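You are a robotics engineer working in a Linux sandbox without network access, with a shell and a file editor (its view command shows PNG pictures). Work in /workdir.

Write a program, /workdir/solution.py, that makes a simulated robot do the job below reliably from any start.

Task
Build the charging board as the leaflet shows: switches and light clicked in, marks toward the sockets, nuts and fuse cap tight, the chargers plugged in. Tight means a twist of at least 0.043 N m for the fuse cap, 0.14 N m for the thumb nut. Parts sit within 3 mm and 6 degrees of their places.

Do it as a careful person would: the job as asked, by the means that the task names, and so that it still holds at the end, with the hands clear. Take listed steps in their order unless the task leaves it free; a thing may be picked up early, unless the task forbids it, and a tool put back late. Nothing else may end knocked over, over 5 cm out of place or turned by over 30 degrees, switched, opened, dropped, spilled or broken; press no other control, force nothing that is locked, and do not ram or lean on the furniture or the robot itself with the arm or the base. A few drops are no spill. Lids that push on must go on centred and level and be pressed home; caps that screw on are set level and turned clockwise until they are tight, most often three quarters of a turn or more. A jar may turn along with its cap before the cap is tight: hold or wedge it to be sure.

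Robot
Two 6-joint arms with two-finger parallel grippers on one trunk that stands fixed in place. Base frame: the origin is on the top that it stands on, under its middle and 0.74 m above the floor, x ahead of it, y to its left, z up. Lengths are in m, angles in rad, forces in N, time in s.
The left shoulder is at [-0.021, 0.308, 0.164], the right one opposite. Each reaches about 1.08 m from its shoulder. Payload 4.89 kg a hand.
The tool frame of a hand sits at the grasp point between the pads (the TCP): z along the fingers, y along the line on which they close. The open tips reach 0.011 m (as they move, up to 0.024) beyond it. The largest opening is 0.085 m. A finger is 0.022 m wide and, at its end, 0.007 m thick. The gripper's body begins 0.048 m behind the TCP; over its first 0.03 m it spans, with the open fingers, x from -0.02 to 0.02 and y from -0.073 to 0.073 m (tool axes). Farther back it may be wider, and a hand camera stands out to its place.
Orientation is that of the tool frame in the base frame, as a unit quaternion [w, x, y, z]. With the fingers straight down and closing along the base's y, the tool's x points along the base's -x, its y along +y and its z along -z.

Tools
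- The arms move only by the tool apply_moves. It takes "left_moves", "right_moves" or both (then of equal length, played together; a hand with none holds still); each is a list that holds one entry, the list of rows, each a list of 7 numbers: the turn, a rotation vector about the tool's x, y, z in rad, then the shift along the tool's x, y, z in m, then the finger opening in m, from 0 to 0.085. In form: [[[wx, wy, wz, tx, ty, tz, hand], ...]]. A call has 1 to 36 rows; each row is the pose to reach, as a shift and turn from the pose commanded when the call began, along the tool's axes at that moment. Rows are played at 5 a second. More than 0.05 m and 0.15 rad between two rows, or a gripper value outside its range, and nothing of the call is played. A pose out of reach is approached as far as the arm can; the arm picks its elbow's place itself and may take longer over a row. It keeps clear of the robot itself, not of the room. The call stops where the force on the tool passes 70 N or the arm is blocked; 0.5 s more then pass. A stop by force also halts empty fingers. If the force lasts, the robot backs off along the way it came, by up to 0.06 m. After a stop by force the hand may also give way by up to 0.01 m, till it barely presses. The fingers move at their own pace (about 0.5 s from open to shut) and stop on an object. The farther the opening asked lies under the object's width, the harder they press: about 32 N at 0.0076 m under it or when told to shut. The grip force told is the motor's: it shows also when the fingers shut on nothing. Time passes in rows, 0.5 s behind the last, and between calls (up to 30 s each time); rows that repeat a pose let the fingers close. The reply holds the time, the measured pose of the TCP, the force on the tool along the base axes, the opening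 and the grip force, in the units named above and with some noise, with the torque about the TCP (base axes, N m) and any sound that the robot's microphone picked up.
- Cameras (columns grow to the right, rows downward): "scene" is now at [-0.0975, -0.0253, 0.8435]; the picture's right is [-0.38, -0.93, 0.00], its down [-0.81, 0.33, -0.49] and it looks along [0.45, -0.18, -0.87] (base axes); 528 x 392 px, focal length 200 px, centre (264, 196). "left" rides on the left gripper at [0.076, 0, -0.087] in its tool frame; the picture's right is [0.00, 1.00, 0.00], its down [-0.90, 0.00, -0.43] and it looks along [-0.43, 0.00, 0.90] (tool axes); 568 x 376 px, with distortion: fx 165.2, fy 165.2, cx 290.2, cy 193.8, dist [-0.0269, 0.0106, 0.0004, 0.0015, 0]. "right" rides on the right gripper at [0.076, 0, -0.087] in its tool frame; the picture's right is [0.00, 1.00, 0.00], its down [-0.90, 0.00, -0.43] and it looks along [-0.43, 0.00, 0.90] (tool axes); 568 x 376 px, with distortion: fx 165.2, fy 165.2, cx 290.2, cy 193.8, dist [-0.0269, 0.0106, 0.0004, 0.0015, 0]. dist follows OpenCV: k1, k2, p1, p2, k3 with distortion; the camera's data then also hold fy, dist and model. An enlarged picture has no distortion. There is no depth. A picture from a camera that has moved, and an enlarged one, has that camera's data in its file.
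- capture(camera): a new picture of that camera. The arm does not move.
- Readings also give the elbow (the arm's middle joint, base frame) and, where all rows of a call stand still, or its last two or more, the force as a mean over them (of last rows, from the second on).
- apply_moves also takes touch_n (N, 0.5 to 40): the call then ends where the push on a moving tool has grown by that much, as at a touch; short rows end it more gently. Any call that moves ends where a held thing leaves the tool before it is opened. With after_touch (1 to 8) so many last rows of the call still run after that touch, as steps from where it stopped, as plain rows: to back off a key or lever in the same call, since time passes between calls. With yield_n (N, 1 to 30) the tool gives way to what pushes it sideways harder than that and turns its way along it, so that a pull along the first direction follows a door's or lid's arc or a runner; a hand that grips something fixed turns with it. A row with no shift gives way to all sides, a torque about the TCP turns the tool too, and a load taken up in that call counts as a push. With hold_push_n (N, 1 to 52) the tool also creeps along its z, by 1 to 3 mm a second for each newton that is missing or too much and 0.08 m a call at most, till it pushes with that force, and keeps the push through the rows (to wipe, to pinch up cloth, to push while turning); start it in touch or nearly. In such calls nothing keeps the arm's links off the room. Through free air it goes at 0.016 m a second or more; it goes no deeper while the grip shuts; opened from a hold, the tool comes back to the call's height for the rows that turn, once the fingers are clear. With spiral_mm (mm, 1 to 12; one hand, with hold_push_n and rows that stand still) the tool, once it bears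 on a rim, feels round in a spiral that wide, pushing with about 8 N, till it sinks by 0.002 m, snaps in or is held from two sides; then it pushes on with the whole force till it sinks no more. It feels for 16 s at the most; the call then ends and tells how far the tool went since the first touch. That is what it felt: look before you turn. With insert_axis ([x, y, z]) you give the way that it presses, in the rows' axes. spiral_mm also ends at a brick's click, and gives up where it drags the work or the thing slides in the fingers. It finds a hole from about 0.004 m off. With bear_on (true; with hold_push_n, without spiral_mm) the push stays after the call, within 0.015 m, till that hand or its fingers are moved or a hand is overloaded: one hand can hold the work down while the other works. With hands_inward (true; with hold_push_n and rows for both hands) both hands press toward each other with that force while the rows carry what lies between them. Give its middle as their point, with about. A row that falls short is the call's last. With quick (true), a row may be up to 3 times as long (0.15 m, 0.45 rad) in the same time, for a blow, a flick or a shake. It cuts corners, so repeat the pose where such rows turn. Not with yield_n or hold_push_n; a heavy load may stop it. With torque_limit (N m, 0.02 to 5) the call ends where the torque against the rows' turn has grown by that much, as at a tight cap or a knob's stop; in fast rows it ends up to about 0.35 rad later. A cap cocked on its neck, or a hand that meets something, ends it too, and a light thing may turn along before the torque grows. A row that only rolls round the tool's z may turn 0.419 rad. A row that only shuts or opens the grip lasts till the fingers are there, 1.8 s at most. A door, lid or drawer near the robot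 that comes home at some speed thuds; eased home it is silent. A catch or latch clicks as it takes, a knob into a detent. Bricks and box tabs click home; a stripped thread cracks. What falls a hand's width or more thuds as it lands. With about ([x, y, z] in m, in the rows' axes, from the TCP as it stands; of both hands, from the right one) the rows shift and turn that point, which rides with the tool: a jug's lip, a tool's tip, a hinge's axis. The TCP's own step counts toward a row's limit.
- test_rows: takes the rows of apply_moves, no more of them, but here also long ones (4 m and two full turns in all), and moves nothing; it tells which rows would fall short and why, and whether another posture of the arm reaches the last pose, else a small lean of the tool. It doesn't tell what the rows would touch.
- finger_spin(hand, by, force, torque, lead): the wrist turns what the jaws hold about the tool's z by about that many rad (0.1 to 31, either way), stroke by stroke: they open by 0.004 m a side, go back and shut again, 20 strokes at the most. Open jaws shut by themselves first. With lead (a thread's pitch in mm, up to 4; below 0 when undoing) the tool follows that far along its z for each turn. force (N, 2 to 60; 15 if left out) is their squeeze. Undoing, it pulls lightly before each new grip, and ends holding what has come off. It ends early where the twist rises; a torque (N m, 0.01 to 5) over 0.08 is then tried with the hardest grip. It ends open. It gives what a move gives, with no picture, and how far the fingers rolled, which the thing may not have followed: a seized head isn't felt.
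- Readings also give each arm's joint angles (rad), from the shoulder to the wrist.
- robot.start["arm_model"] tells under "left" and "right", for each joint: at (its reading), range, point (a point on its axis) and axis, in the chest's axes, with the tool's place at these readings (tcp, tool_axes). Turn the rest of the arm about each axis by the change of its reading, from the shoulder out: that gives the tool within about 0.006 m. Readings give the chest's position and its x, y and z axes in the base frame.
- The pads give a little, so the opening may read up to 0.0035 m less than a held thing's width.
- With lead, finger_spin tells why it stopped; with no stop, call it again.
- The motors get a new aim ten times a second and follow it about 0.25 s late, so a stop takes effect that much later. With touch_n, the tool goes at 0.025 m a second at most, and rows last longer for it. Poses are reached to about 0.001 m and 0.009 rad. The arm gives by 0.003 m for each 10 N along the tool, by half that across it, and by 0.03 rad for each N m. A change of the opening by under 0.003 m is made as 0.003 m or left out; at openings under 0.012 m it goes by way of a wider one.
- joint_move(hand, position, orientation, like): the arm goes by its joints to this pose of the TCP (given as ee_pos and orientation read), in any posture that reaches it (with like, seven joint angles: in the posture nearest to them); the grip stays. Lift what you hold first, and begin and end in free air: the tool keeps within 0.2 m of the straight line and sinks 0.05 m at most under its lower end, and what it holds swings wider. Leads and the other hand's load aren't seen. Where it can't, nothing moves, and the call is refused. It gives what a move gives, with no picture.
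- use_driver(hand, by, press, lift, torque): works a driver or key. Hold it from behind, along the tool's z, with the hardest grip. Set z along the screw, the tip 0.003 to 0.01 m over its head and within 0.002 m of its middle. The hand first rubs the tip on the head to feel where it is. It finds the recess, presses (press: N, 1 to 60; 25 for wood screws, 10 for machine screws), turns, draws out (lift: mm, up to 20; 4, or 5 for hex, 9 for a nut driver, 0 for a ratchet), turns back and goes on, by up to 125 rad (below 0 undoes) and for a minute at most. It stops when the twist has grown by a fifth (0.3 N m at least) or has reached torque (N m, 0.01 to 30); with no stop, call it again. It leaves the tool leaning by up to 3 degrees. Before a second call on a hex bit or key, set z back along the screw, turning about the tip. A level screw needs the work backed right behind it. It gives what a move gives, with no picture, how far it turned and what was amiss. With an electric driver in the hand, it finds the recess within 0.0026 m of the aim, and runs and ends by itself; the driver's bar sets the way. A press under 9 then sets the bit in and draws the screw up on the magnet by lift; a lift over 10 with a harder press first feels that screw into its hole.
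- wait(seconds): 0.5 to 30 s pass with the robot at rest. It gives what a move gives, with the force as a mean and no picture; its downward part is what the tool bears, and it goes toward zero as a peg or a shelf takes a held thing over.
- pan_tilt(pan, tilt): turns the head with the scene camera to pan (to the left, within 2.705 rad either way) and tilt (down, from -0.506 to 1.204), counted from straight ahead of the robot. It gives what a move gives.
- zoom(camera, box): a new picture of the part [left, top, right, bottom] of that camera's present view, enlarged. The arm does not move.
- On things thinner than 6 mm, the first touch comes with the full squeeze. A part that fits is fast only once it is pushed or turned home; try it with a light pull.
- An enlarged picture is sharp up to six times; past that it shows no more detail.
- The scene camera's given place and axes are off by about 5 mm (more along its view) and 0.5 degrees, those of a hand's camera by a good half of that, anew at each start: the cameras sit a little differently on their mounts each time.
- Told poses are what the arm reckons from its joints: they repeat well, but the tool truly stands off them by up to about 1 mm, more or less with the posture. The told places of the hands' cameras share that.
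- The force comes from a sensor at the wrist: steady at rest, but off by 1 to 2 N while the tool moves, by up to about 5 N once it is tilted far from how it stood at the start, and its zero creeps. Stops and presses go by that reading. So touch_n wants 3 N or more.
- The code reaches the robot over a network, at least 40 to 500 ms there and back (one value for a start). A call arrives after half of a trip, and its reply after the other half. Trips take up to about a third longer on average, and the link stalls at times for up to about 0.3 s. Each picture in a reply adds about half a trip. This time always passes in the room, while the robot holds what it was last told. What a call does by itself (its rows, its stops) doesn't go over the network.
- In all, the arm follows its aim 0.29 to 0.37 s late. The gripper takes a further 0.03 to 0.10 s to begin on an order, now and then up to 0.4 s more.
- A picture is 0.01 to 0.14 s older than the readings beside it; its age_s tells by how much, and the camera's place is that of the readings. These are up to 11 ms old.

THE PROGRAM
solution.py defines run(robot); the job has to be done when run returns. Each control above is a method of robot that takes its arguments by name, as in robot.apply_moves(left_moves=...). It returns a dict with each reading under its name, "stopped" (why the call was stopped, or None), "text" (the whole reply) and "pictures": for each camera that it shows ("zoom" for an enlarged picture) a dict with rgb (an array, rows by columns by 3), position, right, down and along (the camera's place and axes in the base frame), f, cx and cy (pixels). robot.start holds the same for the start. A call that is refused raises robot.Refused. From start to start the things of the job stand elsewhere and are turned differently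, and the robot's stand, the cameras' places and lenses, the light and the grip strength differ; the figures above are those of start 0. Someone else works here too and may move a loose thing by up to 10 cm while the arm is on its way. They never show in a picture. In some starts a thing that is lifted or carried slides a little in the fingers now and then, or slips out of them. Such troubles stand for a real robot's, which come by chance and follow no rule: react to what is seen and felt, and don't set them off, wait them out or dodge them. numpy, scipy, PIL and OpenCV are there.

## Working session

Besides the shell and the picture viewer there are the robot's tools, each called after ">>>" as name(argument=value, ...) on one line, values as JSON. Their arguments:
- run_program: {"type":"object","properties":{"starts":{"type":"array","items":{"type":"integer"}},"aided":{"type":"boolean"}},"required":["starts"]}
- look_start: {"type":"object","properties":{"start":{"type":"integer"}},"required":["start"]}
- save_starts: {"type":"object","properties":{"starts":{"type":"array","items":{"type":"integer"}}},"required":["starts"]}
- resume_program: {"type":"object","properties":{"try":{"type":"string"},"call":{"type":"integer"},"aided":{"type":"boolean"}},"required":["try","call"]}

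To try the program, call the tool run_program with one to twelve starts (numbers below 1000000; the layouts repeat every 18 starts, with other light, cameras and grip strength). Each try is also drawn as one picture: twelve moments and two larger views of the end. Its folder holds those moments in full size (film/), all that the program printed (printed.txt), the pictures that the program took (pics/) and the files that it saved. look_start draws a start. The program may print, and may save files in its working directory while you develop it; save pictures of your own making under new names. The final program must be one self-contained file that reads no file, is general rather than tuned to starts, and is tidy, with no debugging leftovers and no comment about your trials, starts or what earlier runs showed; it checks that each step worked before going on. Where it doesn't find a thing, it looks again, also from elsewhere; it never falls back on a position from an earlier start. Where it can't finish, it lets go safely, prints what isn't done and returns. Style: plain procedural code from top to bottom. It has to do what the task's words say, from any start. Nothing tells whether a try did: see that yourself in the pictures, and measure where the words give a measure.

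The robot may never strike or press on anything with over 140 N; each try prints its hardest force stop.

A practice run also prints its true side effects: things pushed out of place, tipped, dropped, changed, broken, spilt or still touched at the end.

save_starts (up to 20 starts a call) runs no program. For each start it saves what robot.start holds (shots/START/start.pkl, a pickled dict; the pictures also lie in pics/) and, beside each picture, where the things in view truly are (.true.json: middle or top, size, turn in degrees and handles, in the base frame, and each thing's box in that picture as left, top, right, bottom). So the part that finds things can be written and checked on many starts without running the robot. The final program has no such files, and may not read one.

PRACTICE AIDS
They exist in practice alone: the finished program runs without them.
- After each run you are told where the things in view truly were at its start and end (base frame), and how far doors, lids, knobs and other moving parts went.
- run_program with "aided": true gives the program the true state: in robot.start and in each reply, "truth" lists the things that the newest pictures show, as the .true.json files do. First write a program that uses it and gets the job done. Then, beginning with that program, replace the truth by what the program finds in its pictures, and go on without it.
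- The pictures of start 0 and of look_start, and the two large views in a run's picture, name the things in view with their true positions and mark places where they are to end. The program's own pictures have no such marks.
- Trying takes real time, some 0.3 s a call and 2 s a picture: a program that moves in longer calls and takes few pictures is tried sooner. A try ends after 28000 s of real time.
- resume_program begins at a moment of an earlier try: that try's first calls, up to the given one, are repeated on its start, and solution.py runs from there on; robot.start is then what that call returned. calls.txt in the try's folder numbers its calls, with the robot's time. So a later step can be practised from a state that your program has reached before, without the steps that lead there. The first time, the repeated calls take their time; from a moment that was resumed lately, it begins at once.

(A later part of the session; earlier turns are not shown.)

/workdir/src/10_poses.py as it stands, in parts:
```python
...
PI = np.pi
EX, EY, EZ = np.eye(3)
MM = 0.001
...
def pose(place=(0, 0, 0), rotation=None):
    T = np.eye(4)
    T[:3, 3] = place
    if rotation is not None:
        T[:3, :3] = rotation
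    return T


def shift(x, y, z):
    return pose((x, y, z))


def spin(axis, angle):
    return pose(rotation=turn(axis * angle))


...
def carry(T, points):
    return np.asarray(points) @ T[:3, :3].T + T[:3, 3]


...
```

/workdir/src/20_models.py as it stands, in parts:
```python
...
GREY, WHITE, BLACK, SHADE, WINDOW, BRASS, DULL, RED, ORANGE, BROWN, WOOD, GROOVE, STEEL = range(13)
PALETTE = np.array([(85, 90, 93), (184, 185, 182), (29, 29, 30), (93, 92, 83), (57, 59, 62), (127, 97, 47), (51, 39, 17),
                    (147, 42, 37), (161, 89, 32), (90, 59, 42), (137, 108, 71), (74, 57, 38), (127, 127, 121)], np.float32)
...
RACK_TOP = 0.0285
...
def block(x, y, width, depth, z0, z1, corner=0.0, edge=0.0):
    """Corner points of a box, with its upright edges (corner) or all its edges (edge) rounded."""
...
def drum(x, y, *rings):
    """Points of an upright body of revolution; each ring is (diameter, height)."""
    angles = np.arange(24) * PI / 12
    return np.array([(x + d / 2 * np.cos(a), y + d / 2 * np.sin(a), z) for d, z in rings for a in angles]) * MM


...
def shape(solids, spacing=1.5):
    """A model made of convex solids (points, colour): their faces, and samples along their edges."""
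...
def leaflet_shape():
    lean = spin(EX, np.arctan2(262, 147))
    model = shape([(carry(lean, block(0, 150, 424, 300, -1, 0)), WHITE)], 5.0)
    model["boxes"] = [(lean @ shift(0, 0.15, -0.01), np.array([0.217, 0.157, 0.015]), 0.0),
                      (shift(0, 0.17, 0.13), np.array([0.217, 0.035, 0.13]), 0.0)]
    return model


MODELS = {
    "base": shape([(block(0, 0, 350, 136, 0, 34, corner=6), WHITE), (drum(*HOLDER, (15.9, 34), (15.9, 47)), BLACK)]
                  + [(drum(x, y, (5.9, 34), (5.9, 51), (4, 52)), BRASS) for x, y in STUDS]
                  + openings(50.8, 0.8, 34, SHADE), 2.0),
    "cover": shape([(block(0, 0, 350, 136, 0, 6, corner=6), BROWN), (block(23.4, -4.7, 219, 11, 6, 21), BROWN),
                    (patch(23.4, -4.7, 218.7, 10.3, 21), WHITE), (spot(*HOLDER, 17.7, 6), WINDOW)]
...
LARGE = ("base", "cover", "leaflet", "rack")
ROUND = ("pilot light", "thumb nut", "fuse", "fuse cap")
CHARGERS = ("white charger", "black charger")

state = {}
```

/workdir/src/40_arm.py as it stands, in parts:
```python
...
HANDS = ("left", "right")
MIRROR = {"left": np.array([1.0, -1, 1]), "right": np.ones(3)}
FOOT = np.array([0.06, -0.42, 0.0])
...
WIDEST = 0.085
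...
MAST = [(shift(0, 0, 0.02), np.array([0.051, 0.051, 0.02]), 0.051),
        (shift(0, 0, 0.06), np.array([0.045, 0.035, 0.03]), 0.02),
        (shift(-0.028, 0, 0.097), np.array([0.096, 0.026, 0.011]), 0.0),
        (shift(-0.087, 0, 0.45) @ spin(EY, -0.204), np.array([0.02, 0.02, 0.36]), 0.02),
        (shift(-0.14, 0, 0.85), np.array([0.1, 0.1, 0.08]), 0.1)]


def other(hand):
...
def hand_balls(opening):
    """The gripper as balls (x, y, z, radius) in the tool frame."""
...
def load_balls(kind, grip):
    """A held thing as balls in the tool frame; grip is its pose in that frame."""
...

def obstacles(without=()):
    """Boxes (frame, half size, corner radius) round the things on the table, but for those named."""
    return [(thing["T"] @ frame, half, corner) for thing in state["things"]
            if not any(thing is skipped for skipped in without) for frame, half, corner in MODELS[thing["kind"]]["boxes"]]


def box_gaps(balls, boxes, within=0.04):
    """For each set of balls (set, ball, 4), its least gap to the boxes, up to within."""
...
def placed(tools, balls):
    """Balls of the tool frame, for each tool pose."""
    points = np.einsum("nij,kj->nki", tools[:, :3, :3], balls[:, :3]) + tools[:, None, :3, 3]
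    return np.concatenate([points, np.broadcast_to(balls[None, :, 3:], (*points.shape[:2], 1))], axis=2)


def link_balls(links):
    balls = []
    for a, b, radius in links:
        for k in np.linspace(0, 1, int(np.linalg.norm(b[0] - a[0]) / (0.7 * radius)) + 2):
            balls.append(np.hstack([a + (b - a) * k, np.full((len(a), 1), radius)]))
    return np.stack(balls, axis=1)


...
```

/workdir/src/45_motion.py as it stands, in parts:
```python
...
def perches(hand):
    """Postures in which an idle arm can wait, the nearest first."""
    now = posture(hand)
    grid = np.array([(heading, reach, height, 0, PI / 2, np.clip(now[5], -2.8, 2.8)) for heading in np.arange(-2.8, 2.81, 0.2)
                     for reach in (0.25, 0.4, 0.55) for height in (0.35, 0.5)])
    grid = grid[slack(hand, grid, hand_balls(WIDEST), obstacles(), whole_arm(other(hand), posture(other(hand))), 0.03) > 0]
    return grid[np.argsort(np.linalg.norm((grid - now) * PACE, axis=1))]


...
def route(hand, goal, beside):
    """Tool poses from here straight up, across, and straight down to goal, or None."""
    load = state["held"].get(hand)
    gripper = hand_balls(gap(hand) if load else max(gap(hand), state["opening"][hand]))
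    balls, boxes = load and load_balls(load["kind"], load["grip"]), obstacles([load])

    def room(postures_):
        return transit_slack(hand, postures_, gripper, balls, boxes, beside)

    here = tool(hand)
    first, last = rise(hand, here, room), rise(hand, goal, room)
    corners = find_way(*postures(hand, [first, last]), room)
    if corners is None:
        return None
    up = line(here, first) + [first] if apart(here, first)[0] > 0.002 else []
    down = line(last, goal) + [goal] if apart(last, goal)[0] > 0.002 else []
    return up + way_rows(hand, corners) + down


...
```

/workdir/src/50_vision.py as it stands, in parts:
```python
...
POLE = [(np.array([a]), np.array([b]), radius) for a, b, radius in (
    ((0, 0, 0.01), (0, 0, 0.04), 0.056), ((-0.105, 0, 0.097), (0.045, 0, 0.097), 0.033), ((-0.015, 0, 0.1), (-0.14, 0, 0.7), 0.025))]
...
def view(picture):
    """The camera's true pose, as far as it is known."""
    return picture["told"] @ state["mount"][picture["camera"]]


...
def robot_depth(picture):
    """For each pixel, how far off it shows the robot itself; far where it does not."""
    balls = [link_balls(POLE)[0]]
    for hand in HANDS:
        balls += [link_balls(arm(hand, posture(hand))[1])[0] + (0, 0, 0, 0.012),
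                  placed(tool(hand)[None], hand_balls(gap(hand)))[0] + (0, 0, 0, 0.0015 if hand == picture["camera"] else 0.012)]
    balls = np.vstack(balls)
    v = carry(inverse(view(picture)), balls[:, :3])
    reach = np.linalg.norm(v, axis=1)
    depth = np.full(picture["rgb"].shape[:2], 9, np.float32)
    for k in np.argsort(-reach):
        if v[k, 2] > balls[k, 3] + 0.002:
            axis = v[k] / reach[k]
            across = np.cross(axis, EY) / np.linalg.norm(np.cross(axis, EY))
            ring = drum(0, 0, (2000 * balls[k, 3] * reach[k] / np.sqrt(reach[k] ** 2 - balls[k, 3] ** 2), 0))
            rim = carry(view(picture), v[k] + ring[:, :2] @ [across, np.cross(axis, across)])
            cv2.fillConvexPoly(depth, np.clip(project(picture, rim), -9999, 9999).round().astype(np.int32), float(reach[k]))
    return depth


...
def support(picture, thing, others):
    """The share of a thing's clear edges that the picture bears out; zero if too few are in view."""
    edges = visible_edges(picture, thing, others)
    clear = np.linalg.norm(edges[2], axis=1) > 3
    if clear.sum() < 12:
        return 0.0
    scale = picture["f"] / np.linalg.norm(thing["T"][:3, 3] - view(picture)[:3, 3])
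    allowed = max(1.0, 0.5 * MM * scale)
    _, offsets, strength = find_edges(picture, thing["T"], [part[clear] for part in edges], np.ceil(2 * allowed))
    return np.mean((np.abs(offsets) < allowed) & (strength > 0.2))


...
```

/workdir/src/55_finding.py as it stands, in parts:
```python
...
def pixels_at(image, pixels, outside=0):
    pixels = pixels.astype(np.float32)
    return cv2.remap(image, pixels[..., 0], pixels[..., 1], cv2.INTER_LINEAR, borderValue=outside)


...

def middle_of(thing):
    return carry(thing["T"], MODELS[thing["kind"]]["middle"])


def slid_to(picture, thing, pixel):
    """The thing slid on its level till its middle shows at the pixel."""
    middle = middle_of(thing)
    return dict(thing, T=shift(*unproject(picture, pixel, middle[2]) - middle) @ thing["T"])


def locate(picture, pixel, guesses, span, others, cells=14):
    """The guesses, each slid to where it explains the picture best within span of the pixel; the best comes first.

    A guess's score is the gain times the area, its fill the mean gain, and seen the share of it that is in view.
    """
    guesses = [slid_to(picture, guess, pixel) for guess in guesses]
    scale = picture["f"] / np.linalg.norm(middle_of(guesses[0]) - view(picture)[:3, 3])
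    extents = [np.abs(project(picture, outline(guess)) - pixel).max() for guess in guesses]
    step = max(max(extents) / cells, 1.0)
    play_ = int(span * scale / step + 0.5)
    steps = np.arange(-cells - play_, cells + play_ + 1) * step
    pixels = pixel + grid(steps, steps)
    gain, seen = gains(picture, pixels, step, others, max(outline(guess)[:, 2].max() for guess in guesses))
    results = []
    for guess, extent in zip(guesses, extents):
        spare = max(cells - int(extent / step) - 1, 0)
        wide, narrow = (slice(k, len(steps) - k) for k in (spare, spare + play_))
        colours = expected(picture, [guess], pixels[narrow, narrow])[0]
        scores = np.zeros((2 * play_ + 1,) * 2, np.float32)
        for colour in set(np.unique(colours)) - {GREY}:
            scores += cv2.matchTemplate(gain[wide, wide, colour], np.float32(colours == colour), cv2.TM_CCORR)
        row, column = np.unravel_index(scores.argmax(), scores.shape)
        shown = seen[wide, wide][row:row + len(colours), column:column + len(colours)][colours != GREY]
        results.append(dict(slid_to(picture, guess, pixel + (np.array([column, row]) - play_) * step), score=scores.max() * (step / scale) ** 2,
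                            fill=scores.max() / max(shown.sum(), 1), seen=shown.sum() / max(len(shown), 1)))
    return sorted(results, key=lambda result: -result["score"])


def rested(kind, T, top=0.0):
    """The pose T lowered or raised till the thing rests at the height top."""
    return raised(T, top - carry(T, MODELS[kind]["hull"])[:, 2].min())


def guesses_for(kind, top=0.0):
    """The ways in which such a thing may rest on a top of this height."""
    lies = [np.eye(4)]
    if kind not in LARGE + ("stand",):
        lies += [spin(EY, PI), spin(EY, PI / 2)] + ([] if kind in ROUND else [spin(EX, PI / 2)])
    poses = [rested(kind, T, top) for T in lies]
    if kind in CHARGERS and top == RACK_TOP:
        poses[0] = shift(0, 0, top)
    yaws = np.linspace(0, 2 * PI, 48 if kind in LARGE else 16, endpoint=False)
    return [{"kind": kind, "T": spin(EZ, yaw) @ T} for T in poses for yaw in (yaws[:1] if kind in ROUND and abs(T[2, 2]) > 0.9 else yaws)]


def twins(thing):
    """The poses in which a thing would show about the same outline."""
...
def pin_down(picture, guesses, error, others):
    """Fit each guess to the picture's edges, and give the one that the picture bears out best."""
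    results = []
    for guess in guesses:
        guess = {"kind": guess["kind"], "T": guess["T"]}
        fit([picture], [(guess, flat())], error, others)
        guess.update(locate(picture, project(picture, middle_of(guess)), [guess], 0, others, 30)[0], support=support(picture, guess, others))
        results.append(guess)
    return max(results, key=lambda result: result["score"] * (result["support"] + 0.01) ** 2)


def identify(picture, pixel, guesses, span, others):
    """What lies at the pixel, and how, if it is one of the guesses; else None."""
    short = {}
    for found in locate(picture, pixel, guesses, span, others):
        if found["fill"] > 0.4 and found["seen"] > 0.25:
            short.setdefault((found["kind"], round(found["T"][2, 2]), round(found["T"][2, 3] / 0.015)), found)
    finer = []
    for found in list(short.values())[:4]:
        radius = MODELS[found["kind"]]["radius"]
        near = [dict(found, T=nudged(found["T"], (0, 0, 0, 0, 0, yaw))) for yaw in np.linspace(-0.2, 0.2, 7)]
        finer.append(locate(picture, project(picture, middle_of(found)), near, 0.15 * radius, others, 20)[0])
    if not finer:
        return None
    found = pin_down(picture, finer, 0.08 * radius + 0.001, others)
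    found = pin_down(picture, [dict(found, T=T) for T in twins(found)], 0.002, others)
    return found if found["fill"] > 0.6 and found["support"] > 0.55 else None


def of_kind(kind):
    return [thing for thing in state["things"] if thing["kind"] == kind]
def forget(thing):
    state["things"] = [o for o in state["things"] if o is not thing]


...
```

View /workdir/tmp/a.png

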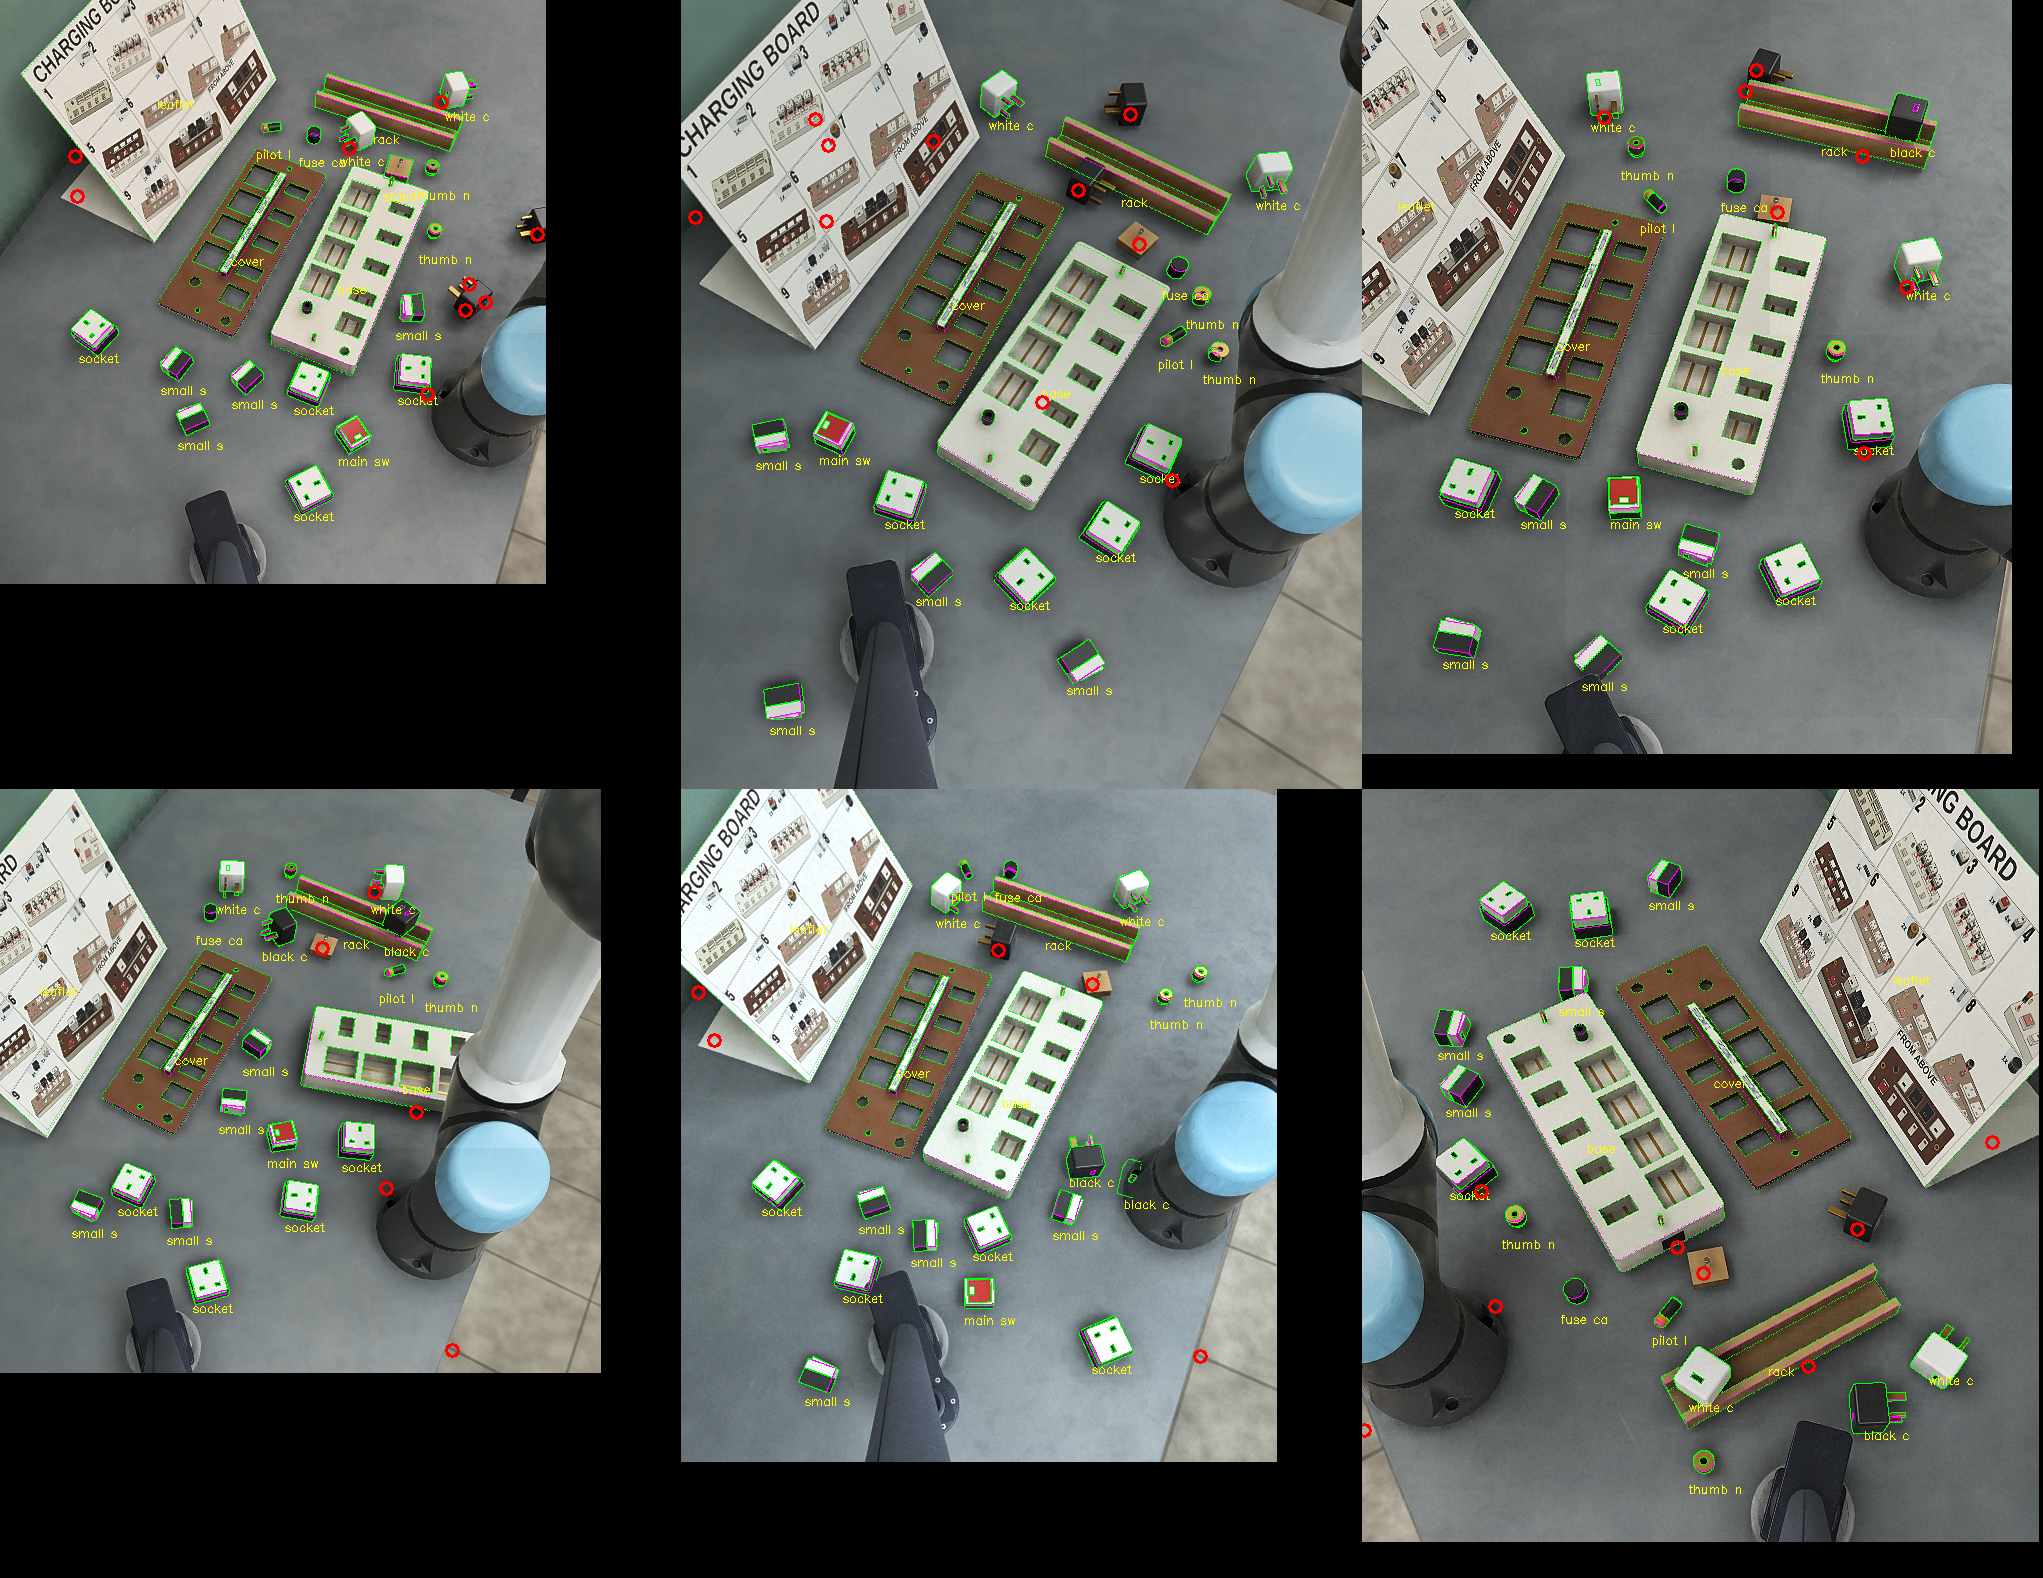

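```bash
cd /workdir; python - <<'EOF'
import re
def sub(f,a,b):
    s=open(f).read(); assert s.count(a)==1,(f,a,s.count(a)); open(f,'w').write(s.replace(a,b))
F='src/55_finding.py'
sub(F,'''def middle_of(thing):''','''def grain(image, faint):
    """The direction of an image's edges, as vectors of twice the angle; about one long where the step is over faint."""
    gx, gy = (cv2.Sobel(image, cv2.CV_32F, *order) / 8 for order in ((1, 0), (0, 1)))
    field = np.stack([np.sum(gx * gx - gy * gy, axis=2), np.sum(2 * gx * gy, axis=2)], axis=-1)
    return field / (np.linalg.norm(field, axis=2, keepdims=True) + faint ** 2)


def sharp_edges(picture, pixels, step):
    """The grain of the picture at these pixels, step apart, without the soft edges of shadows."""
    if "grain" not in picture:
        root = picture["root"]
        picture["grain"] = grain(root, 0.2) * np.linalg.norm(grain(root - cv2.GaussianBlur(root, (0, 0), 2), 0.15), axis=2, keepdims=True)
    field = pixels_at(cv2.blur(picture["grain"], (int(2 * step) | 1,) * 2), pixels) * max(step, 1.5) * 0.8
    return field / np.maximum(np.linalg.norm(field, axis=2, keepdims=True), 1)


def middle_of(thing):''')
sub(F,'''    results = []
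    for guess, extent in zip(guesses, extents):''','''    edges = sharp_edges(picture, pixels, step) * seen[..., None]
    results = []
    for guess, extent in zip(guesses, extents):''')
sub(F,'''        row, column = np.unravel_index(scores.argmax(), scores.shape)
''','''        due = grain(np.sqrt(PALETTE[colours]), 0.5)
        met = cv2.matchTemplate(edges[wide, wide], due, cv2.TM_CCORR) / (np.linalg.norm(due, axis=2).sum() + 1)
        merits = np.maximum(scores, 0) * (np.maximum(met, 0) + 0.05) ** 2
        row, column = np.unravel_index(merits.argmax(), merits.shape)
''')
sub(F,'''        results.append(dict(slid_to(picture, guess, pixel + (np.array([column, row]) - play_) * step), score=scores.max() * (step / scale) ** 2,
                            fill=scores.max() / max(shown.sum(), 1), seen=shown.sum() / max(len(shown), 1)))
    return sorted(results, key=lambda result: -result["score"])''','''        results.append(dict(slid_to(picture, guess, pixel + (np.array([column, row]) - play_) * step),
                            score=merits[row, column] * (step / scale) ** 2 * guess["odds"],
                            fill=scores[row, column] / max(shown.sum(), 1), seen=shown.sum() / max(len(shown), 1)))
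    return sorted(results, key=lambda result: -result["score"])''')
sub(F,'''    A guess's score is the gain times the area, its fill the mean gain, and seen the share of it that is in view.''','''    A guess's score grows with its gain, its area and the edges that it meets; its fill is the mean gain,
    and seen the share of it that is in view.''')
sub(F,'''    lies = [np.eye(4)]
    if kind not in LARGE + ("stand",):
        lies += [spin(EY, PI), spin(EY, PI / 2)] + ([] if kind in ROUND else [spin(EX, PI / 2)])
    poses = [rested(kind, T, top) for T in lies]
    if kind in CHARGERS and top == RACK_TOP:
        poses[0] = shift(0, 0, top)
    yaws = np.linspace(0, 2 * PI, 48 if kind in LARGE else 16, endpoint=False)
    return [{"kind": kind, "T": spin(EZ, yaw) @ T} for T in poses for yaw in (yaws[:1] if kind in ROUND and abs(T[2, 2]) > 0.9 else yaws)]
''','''    if kind in FURNITURE:
        lies = [] if top else [(np.eye(4), 1)]
    else:
        lies = [(np.eye(4), 0.4 if kind in CHARGERS else 1), (spin(EY, PI), 0.6), (spin(EY, PI / 2), 1 if kind in LYING else 0.6)]
        lies += [] if kind in ROUND else [(spin(EX, PI / 2), 0.7)]
    lies = [(rested(kind, T, top), odds * (0.6 if top else 1)) for T, odds in lies]
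    if kind in CHARGERS and top == RACK_TOP:
        lies[0] = (shift(0, 0, top), 1)
    yaws = np.linspace(0, 2 * PI, 48 if kind in LARGE else 16, endpoint=False)
    return [{"kind": kind, "T": spin(EZ, yaw) @ T, "odds": odds} for T, odds in lies
            for yaw in (yaws[:1] if kind in ROUND and abs(T[2, 2]) > 0.9 else yaws)]
''')
sub(F,'''        guess = {"kind": guess["kind"], "T": guess["T"]}
''','''        guess = dict(guess)
''')
sub(F,'''    found = pin_down(picture, [dict(found, T=T) for T in twins(found)], 0.002, others)
    return found if found["fill"] > 0.6 and found["support"] > 0.55 else None
''','''    found = pin_down(picture, [dict(found, T=T) for T in twins(found)], 0.002, others)
    inside = placed(found["T"][None], load_balls(found["kind"], np.eye(4)))
    roomy = box_gaps(inside, boxes_of(others) + MAST)[0] > -0.008
    return found if roomy and found["fill"] > 0.6 and found["support"] > 0.55 else None
''')
sub(F,'''    if not finer:
        return None
    found = pin_down(picture, finer, 0.08 * radius + 0.001, others)
''','''    if not finer:
        return None
    found = pin_down(picture, finer, 0.08 * radius + 0.001, others)
''')
M='src/20_models.py'
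sub(M,'''CHARGERS = ("white charger", "black charger")
''','''CHARGERS = ("white charger", "black charger")
FURNITURE = LARGE + ("stand",)
LYING = CHARGERS + ("small switch", "pilot light")
''')
A='src/40_arm.py'
sub(A,'''        (shift(-0.14, 0, 0.85), np.array([0.1, 0.1, 0.08]), 0.1)]
''','''        (shift(-0.14, 0, 0.85), np.array([0.1, 0.1, 0.08]), 0.1)]
MAST += [(pose(FOOT * MIRROR[hand] + 0.02 * EZ), np.array([0.077, 0.077, 0.02]), 0.077) for hand in HANDS]
''')
sub(A,'''def obstacles(without=()):
    """Boxes (frame, half size, corner radius) round the things on the table, but for those named."""
    return [(thing["T"] @ frame, half, corner) for thing in state["things"]
            if not any(thing is skipped for skipped in without) for frame, half, corner in MODELS[thing["kind"]]["boxes"]]
''','''def boxes_of(things):
    """Boxes (frame, half size, corner radius) round these things."""
    return [(thing["T"] @ frame, half, corner) for thing in things for frame, half, corner in MODELS[thing["kind"]]["boxes"]]


def all_but(*skipped):
    return [thing for thing in state["things"] if not any(thing is o for o in skipped)]
''')
sub('src/45_motion.py','hand_balls(WIDEST), obstacles(),','hand_balls(WIDEST), boxes_of(state["things"]),')
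sub('src/45_motion.py','obstacles([load])','boxes_of(all_but(load))')
sub(F,'''    state["things"] = [o for o in state["things"] if o is not thing]''','''    state["things"] = all_but(thing)''')
V='src/50_vision.py'
sub(V,'''    balls = [link_balls(POLE)[0]]
''','''    balls = [link_balls(POLE)[0]] + [np.column_stack([drum(60, y, (120, 18)), np.full(24, 0.024)]) for y in (-420, 420)]
''')
sub(V,'''np.linalg.norm(edges[2], axis=1) > 3
''','''np.linalg.norm(edges[2], axis=1) > 2.5
''')
sub(V,'''    allowed = max(1.0, 0.5 * MM * scale)
''','''    allowed = max(1.0, max(0.5 * MM, 0.007 * MODELS[thing["kind"]]["radius"]) * scale)
''')
sub(M,'''    model = shape([(carry(lean, block(0, 150, 424, 300, -1, 0)), WHITE)], 5.0)
''','''    model = shape([(carry(lean, block(0, 150, 424, 300, -1, 0)), WHITE)], 5.0)
''')
EOF
sed -i 's/    d=restore(f); p=d\[.picture.\]; rej=\[\]/    d=restore(f); p=d["picture"]; rej=[]; p["robot"]=robot_depth(p)/' tmp/t3.py
export OMP_NUM_THREADS=1; time python tmp/t3.py runs/010_start*/overview.pkl
```

```text
Traceback (most recent call last):
  File "/workdir/tmp/t3.py", line 14, in <module>
    p.pop('tones',None); discover(p,[k],3)
                         ~~~~~~~~^^^^^^^^^
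  File "/workdir/src/55_finding.py", line 220, in discover
    found = identify(picture, pixel, guesses, 0.7 * size, state["things"])
  File "/workdir/tmp/t3.py", line 5, in identify
    r=_id(picture,pixel,guesses,span,others)
  File "/workdir/src/55_finding.py", line 175, in identify
    for found in locate(picture, pixel, guesses, span, others):
                 ~~~~~~^^^^^^^^^^^^^^^^^^^^^^^^^^^^^^^^^^^^^^^
  File "/workdir/src/55_finding.py", line 119, in locate
    met = cv2.matchTemplate(edges[wide, wide], due, cv2.TM_CCORR) / (np.linalg.norm(due, axis=2).sum() + 1)
          ~~~~~~~~~~~~~~~~~^^^^^^^^^^^^^^^^^^^^^^^^^^^^^^^^^^^^^^
cv2.error: OpenCV(4.12.0) /io/opencv/modules/imgproc/src/templmatch.cpp:1168: error: (-215:Assertion failed) (depth == CV_8U || depth == CV_32F) && type == _templ.type() && _img.dims() <= 2 in function 'matchTemplate'


real	0m1.442s
user	0m0.997s
sys	0m0.265s
```

```bash
cd /workdir; sed -i 's/    return field \/ np.maximum(np.linalg.norm(field, axis=2, keepdims=True), 1)/    return np.float32(field \/ np.maximum(np.linalg.norm(field, axis=2, keepdims=True), 1))/' src/55_finding.py
export OMP_NUM_THREADS=1; time python tmp/t3.py runs/010_start*/overview.pkl
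```

```text
runs/010_start0/overview.pkl 1.4 21.3 rej 7 missing {}
  black charger  [ 0.2355 -0.4816  0.022 ] up [ 0 -1  0] score 7.1 fill 0.83 seen 1.00 sup 0.60 
  white charger  [ 0.6045 -0.4817  0.022 ] up [0 1 0] score 8.3 fill 1.37 seen 1.00 sup 0.75 
  small switch   [ 1.2376 -0.6184  0.011 ] up [-1  0  0] score 2.3 fill 0.96 seen 1.00 sup 0.55 err [ 976. -218.    0.] dyaw 50
  fuse cap       [ 0.6347 -0.3963  0.0095] up [ 0  0 -1] score 16.9 fill 3.10 seen 1.00 sup 0.98 err [-12.  -2.  -1.] dyaw 140
  black charger  [ 1.2717 -0.5879  0.021 ] up [1 0 0] score 10.6 fill 1.08 seen 1.00 sup 0.59 
runs/010_start11/overview.pkl 1.4 17.1 rej 5 missing {}
  cover          [ 0.465  -0.1971  0.0105] up [0 0 1] score 733.8 fill 2.86 seen 1.00 sup 0.73 err [11. -2. -0.] dyaw 1
  base           [ 0.3035 -0.276   0.026 ] up [0 0 1] score 815.3 fill 3.52 seen 1.00 sup 0.79 err [ 9. -3.  0.] dyaw 0
  small switch   [-0.03    0.1162  0.011 ] up [1 0 0] score 18.6 fill 2.52 seen 1.00 sup 0.79 err [ 5. -4.  0.] dyaw 155
  small switch   [-0.0522 -0.2097  0.011 ] up [1 0 0] score 5.7 fill 0.78 seen 1.00 sup 0.96 err [ 7. -6.  0.] dyaw 156
  thumb nut      [ 0.3769 -0.4991  0.0085] up [0 0 1] score 8.2 fill 2.83 seen 1.00 sup 0.79 err [14. -7. -0.] dyaw -133
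  thumb nut      [ 0.2916 -0.4912  0.0085] up [0 0 1] score 2.5 fill 2.45 seen 0.74 sup 0.68 err [13. -6. -0.] dyaw 67
runs/010_start5/overview.pkl 1.4 17.0 rej 13 missing {'black charger': 1}
  leaflet        [ 0.6646 -0.0828  0.1311] up [0 0 1] score 2632.5 fill 2.80 seen 0.99 sup 0.78 
  rack           [ 0.592  -0.6528  0.0142] up [0 0 1] score 138.3 fill 2.48 seen 1.00 sup 0.61 
  white charger  [ 0.814  -0.3819  0.021 ] up [-1  0  0] score 26.4 fill 1.91 seen 1.00 sup 0.78 
  thumb nut      [ 0.3059 -0.4426  0.0085] up [0 0 1] score 8.4 fill 2.81 seen 1.00 sup 0.79 err [-1.  6. -0.] dyaw 141
  fuse cap       [ 0.5919 -0.4663  0.0095] up [ 0  0 -1] score 15.5 fill 3.05 seen 1.00 sup 0.98 err [-3. 10. -1.] dyaw 28
  black charger  [ 0.5784 -0.7254  0.021 ] up [-1  0  0] score 15.5 fill 0.96 seen 1.00 sup 0.81 
runs/010_start7/overview.pkl 1.3 21.5 rej 8 missing {}
  leaflet        [0.5805 0.0043 0.1311] up [0 0 1] score 2807.0 fill 2.97 seen 0.99 sup 0.79 
  black charger  [ 0.6598 -0.409   0.021 ] up [-1  0  0] score 14.1 fill 2.33 seen 1.00 sup 0.76 
  black charger  [ 0.5954 -0.5944  0.0344] up [0 0 1] score 12.2 fill 1.11 seen 1.00 sup 0.84 
  pilot light    [ 0.407  -0.3494  0.0409] up [-1  0  0] score 0.3 fill 1.29 seen 1.00 sup 0.58 err [-111.  210.   34.] dyaw -120
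runs/010_start8/overview.pkl 1.4 18.7 rej 1 missing {}
  small switch   [ 0.8073 -0.9011  0.011 ] up [-1  0  0] score 10.6 fill 1.40 seen 1.00 sup 0.65 err [ 709. -634.   -0.] dyaw -119
  black charger  [ 1.1838 -0.5432  0.021 ] up [1 0 0] score 5.5 fill 1.50 seen 1.00 sup 0.60 
  small switch   [ 0.1606 -0.3159  0.017 ] up [ 0  0 -1] score 2.6 fill 1.08 seen 1.00 sup 0.74 err [ 63. -49.   6.] dyaw -89
  pilot light    [ 1.05   -0.6598  0.0069] up [-1  0  0] score 1.0 fill 1.40 seen 1.00 sup 0.70 err [ 309. -300.   -0.] dyaw -42
  fuse cap       [ 0.7086 -0.424   0.0095] up [ 0  0 -1] score 16.4 fill 3.04 seen 1.00 sup 0.99 err [-0.  9. -1.] dyaw 59
runs/010_start9/overview.pkl 1.4 24.5 rej 12 missing {'main switch': 1}
  leaflet        [0.6168 0.0378 0.1311] up [0 0 1] score 2271.9 fill 2.76 seen 0.99 sup 0.78 
  fuse cap       [0.1716 0.2989 0.0095] up [ 0  0 -1] score 11.5 fill 2.97 seen 1.00 sup 0.99 err [ 1. -1. -1.] dyaw -67
  socket         [0.9983 0.8747 0.015 ] up [0 0 1] score 0.5 fill 1.33 seen 0.27 sup 0.87 err [329. 296.   0.] dyaw 159
real	2m10.555s
user	2m8.090s
sys	0m2.635s
```

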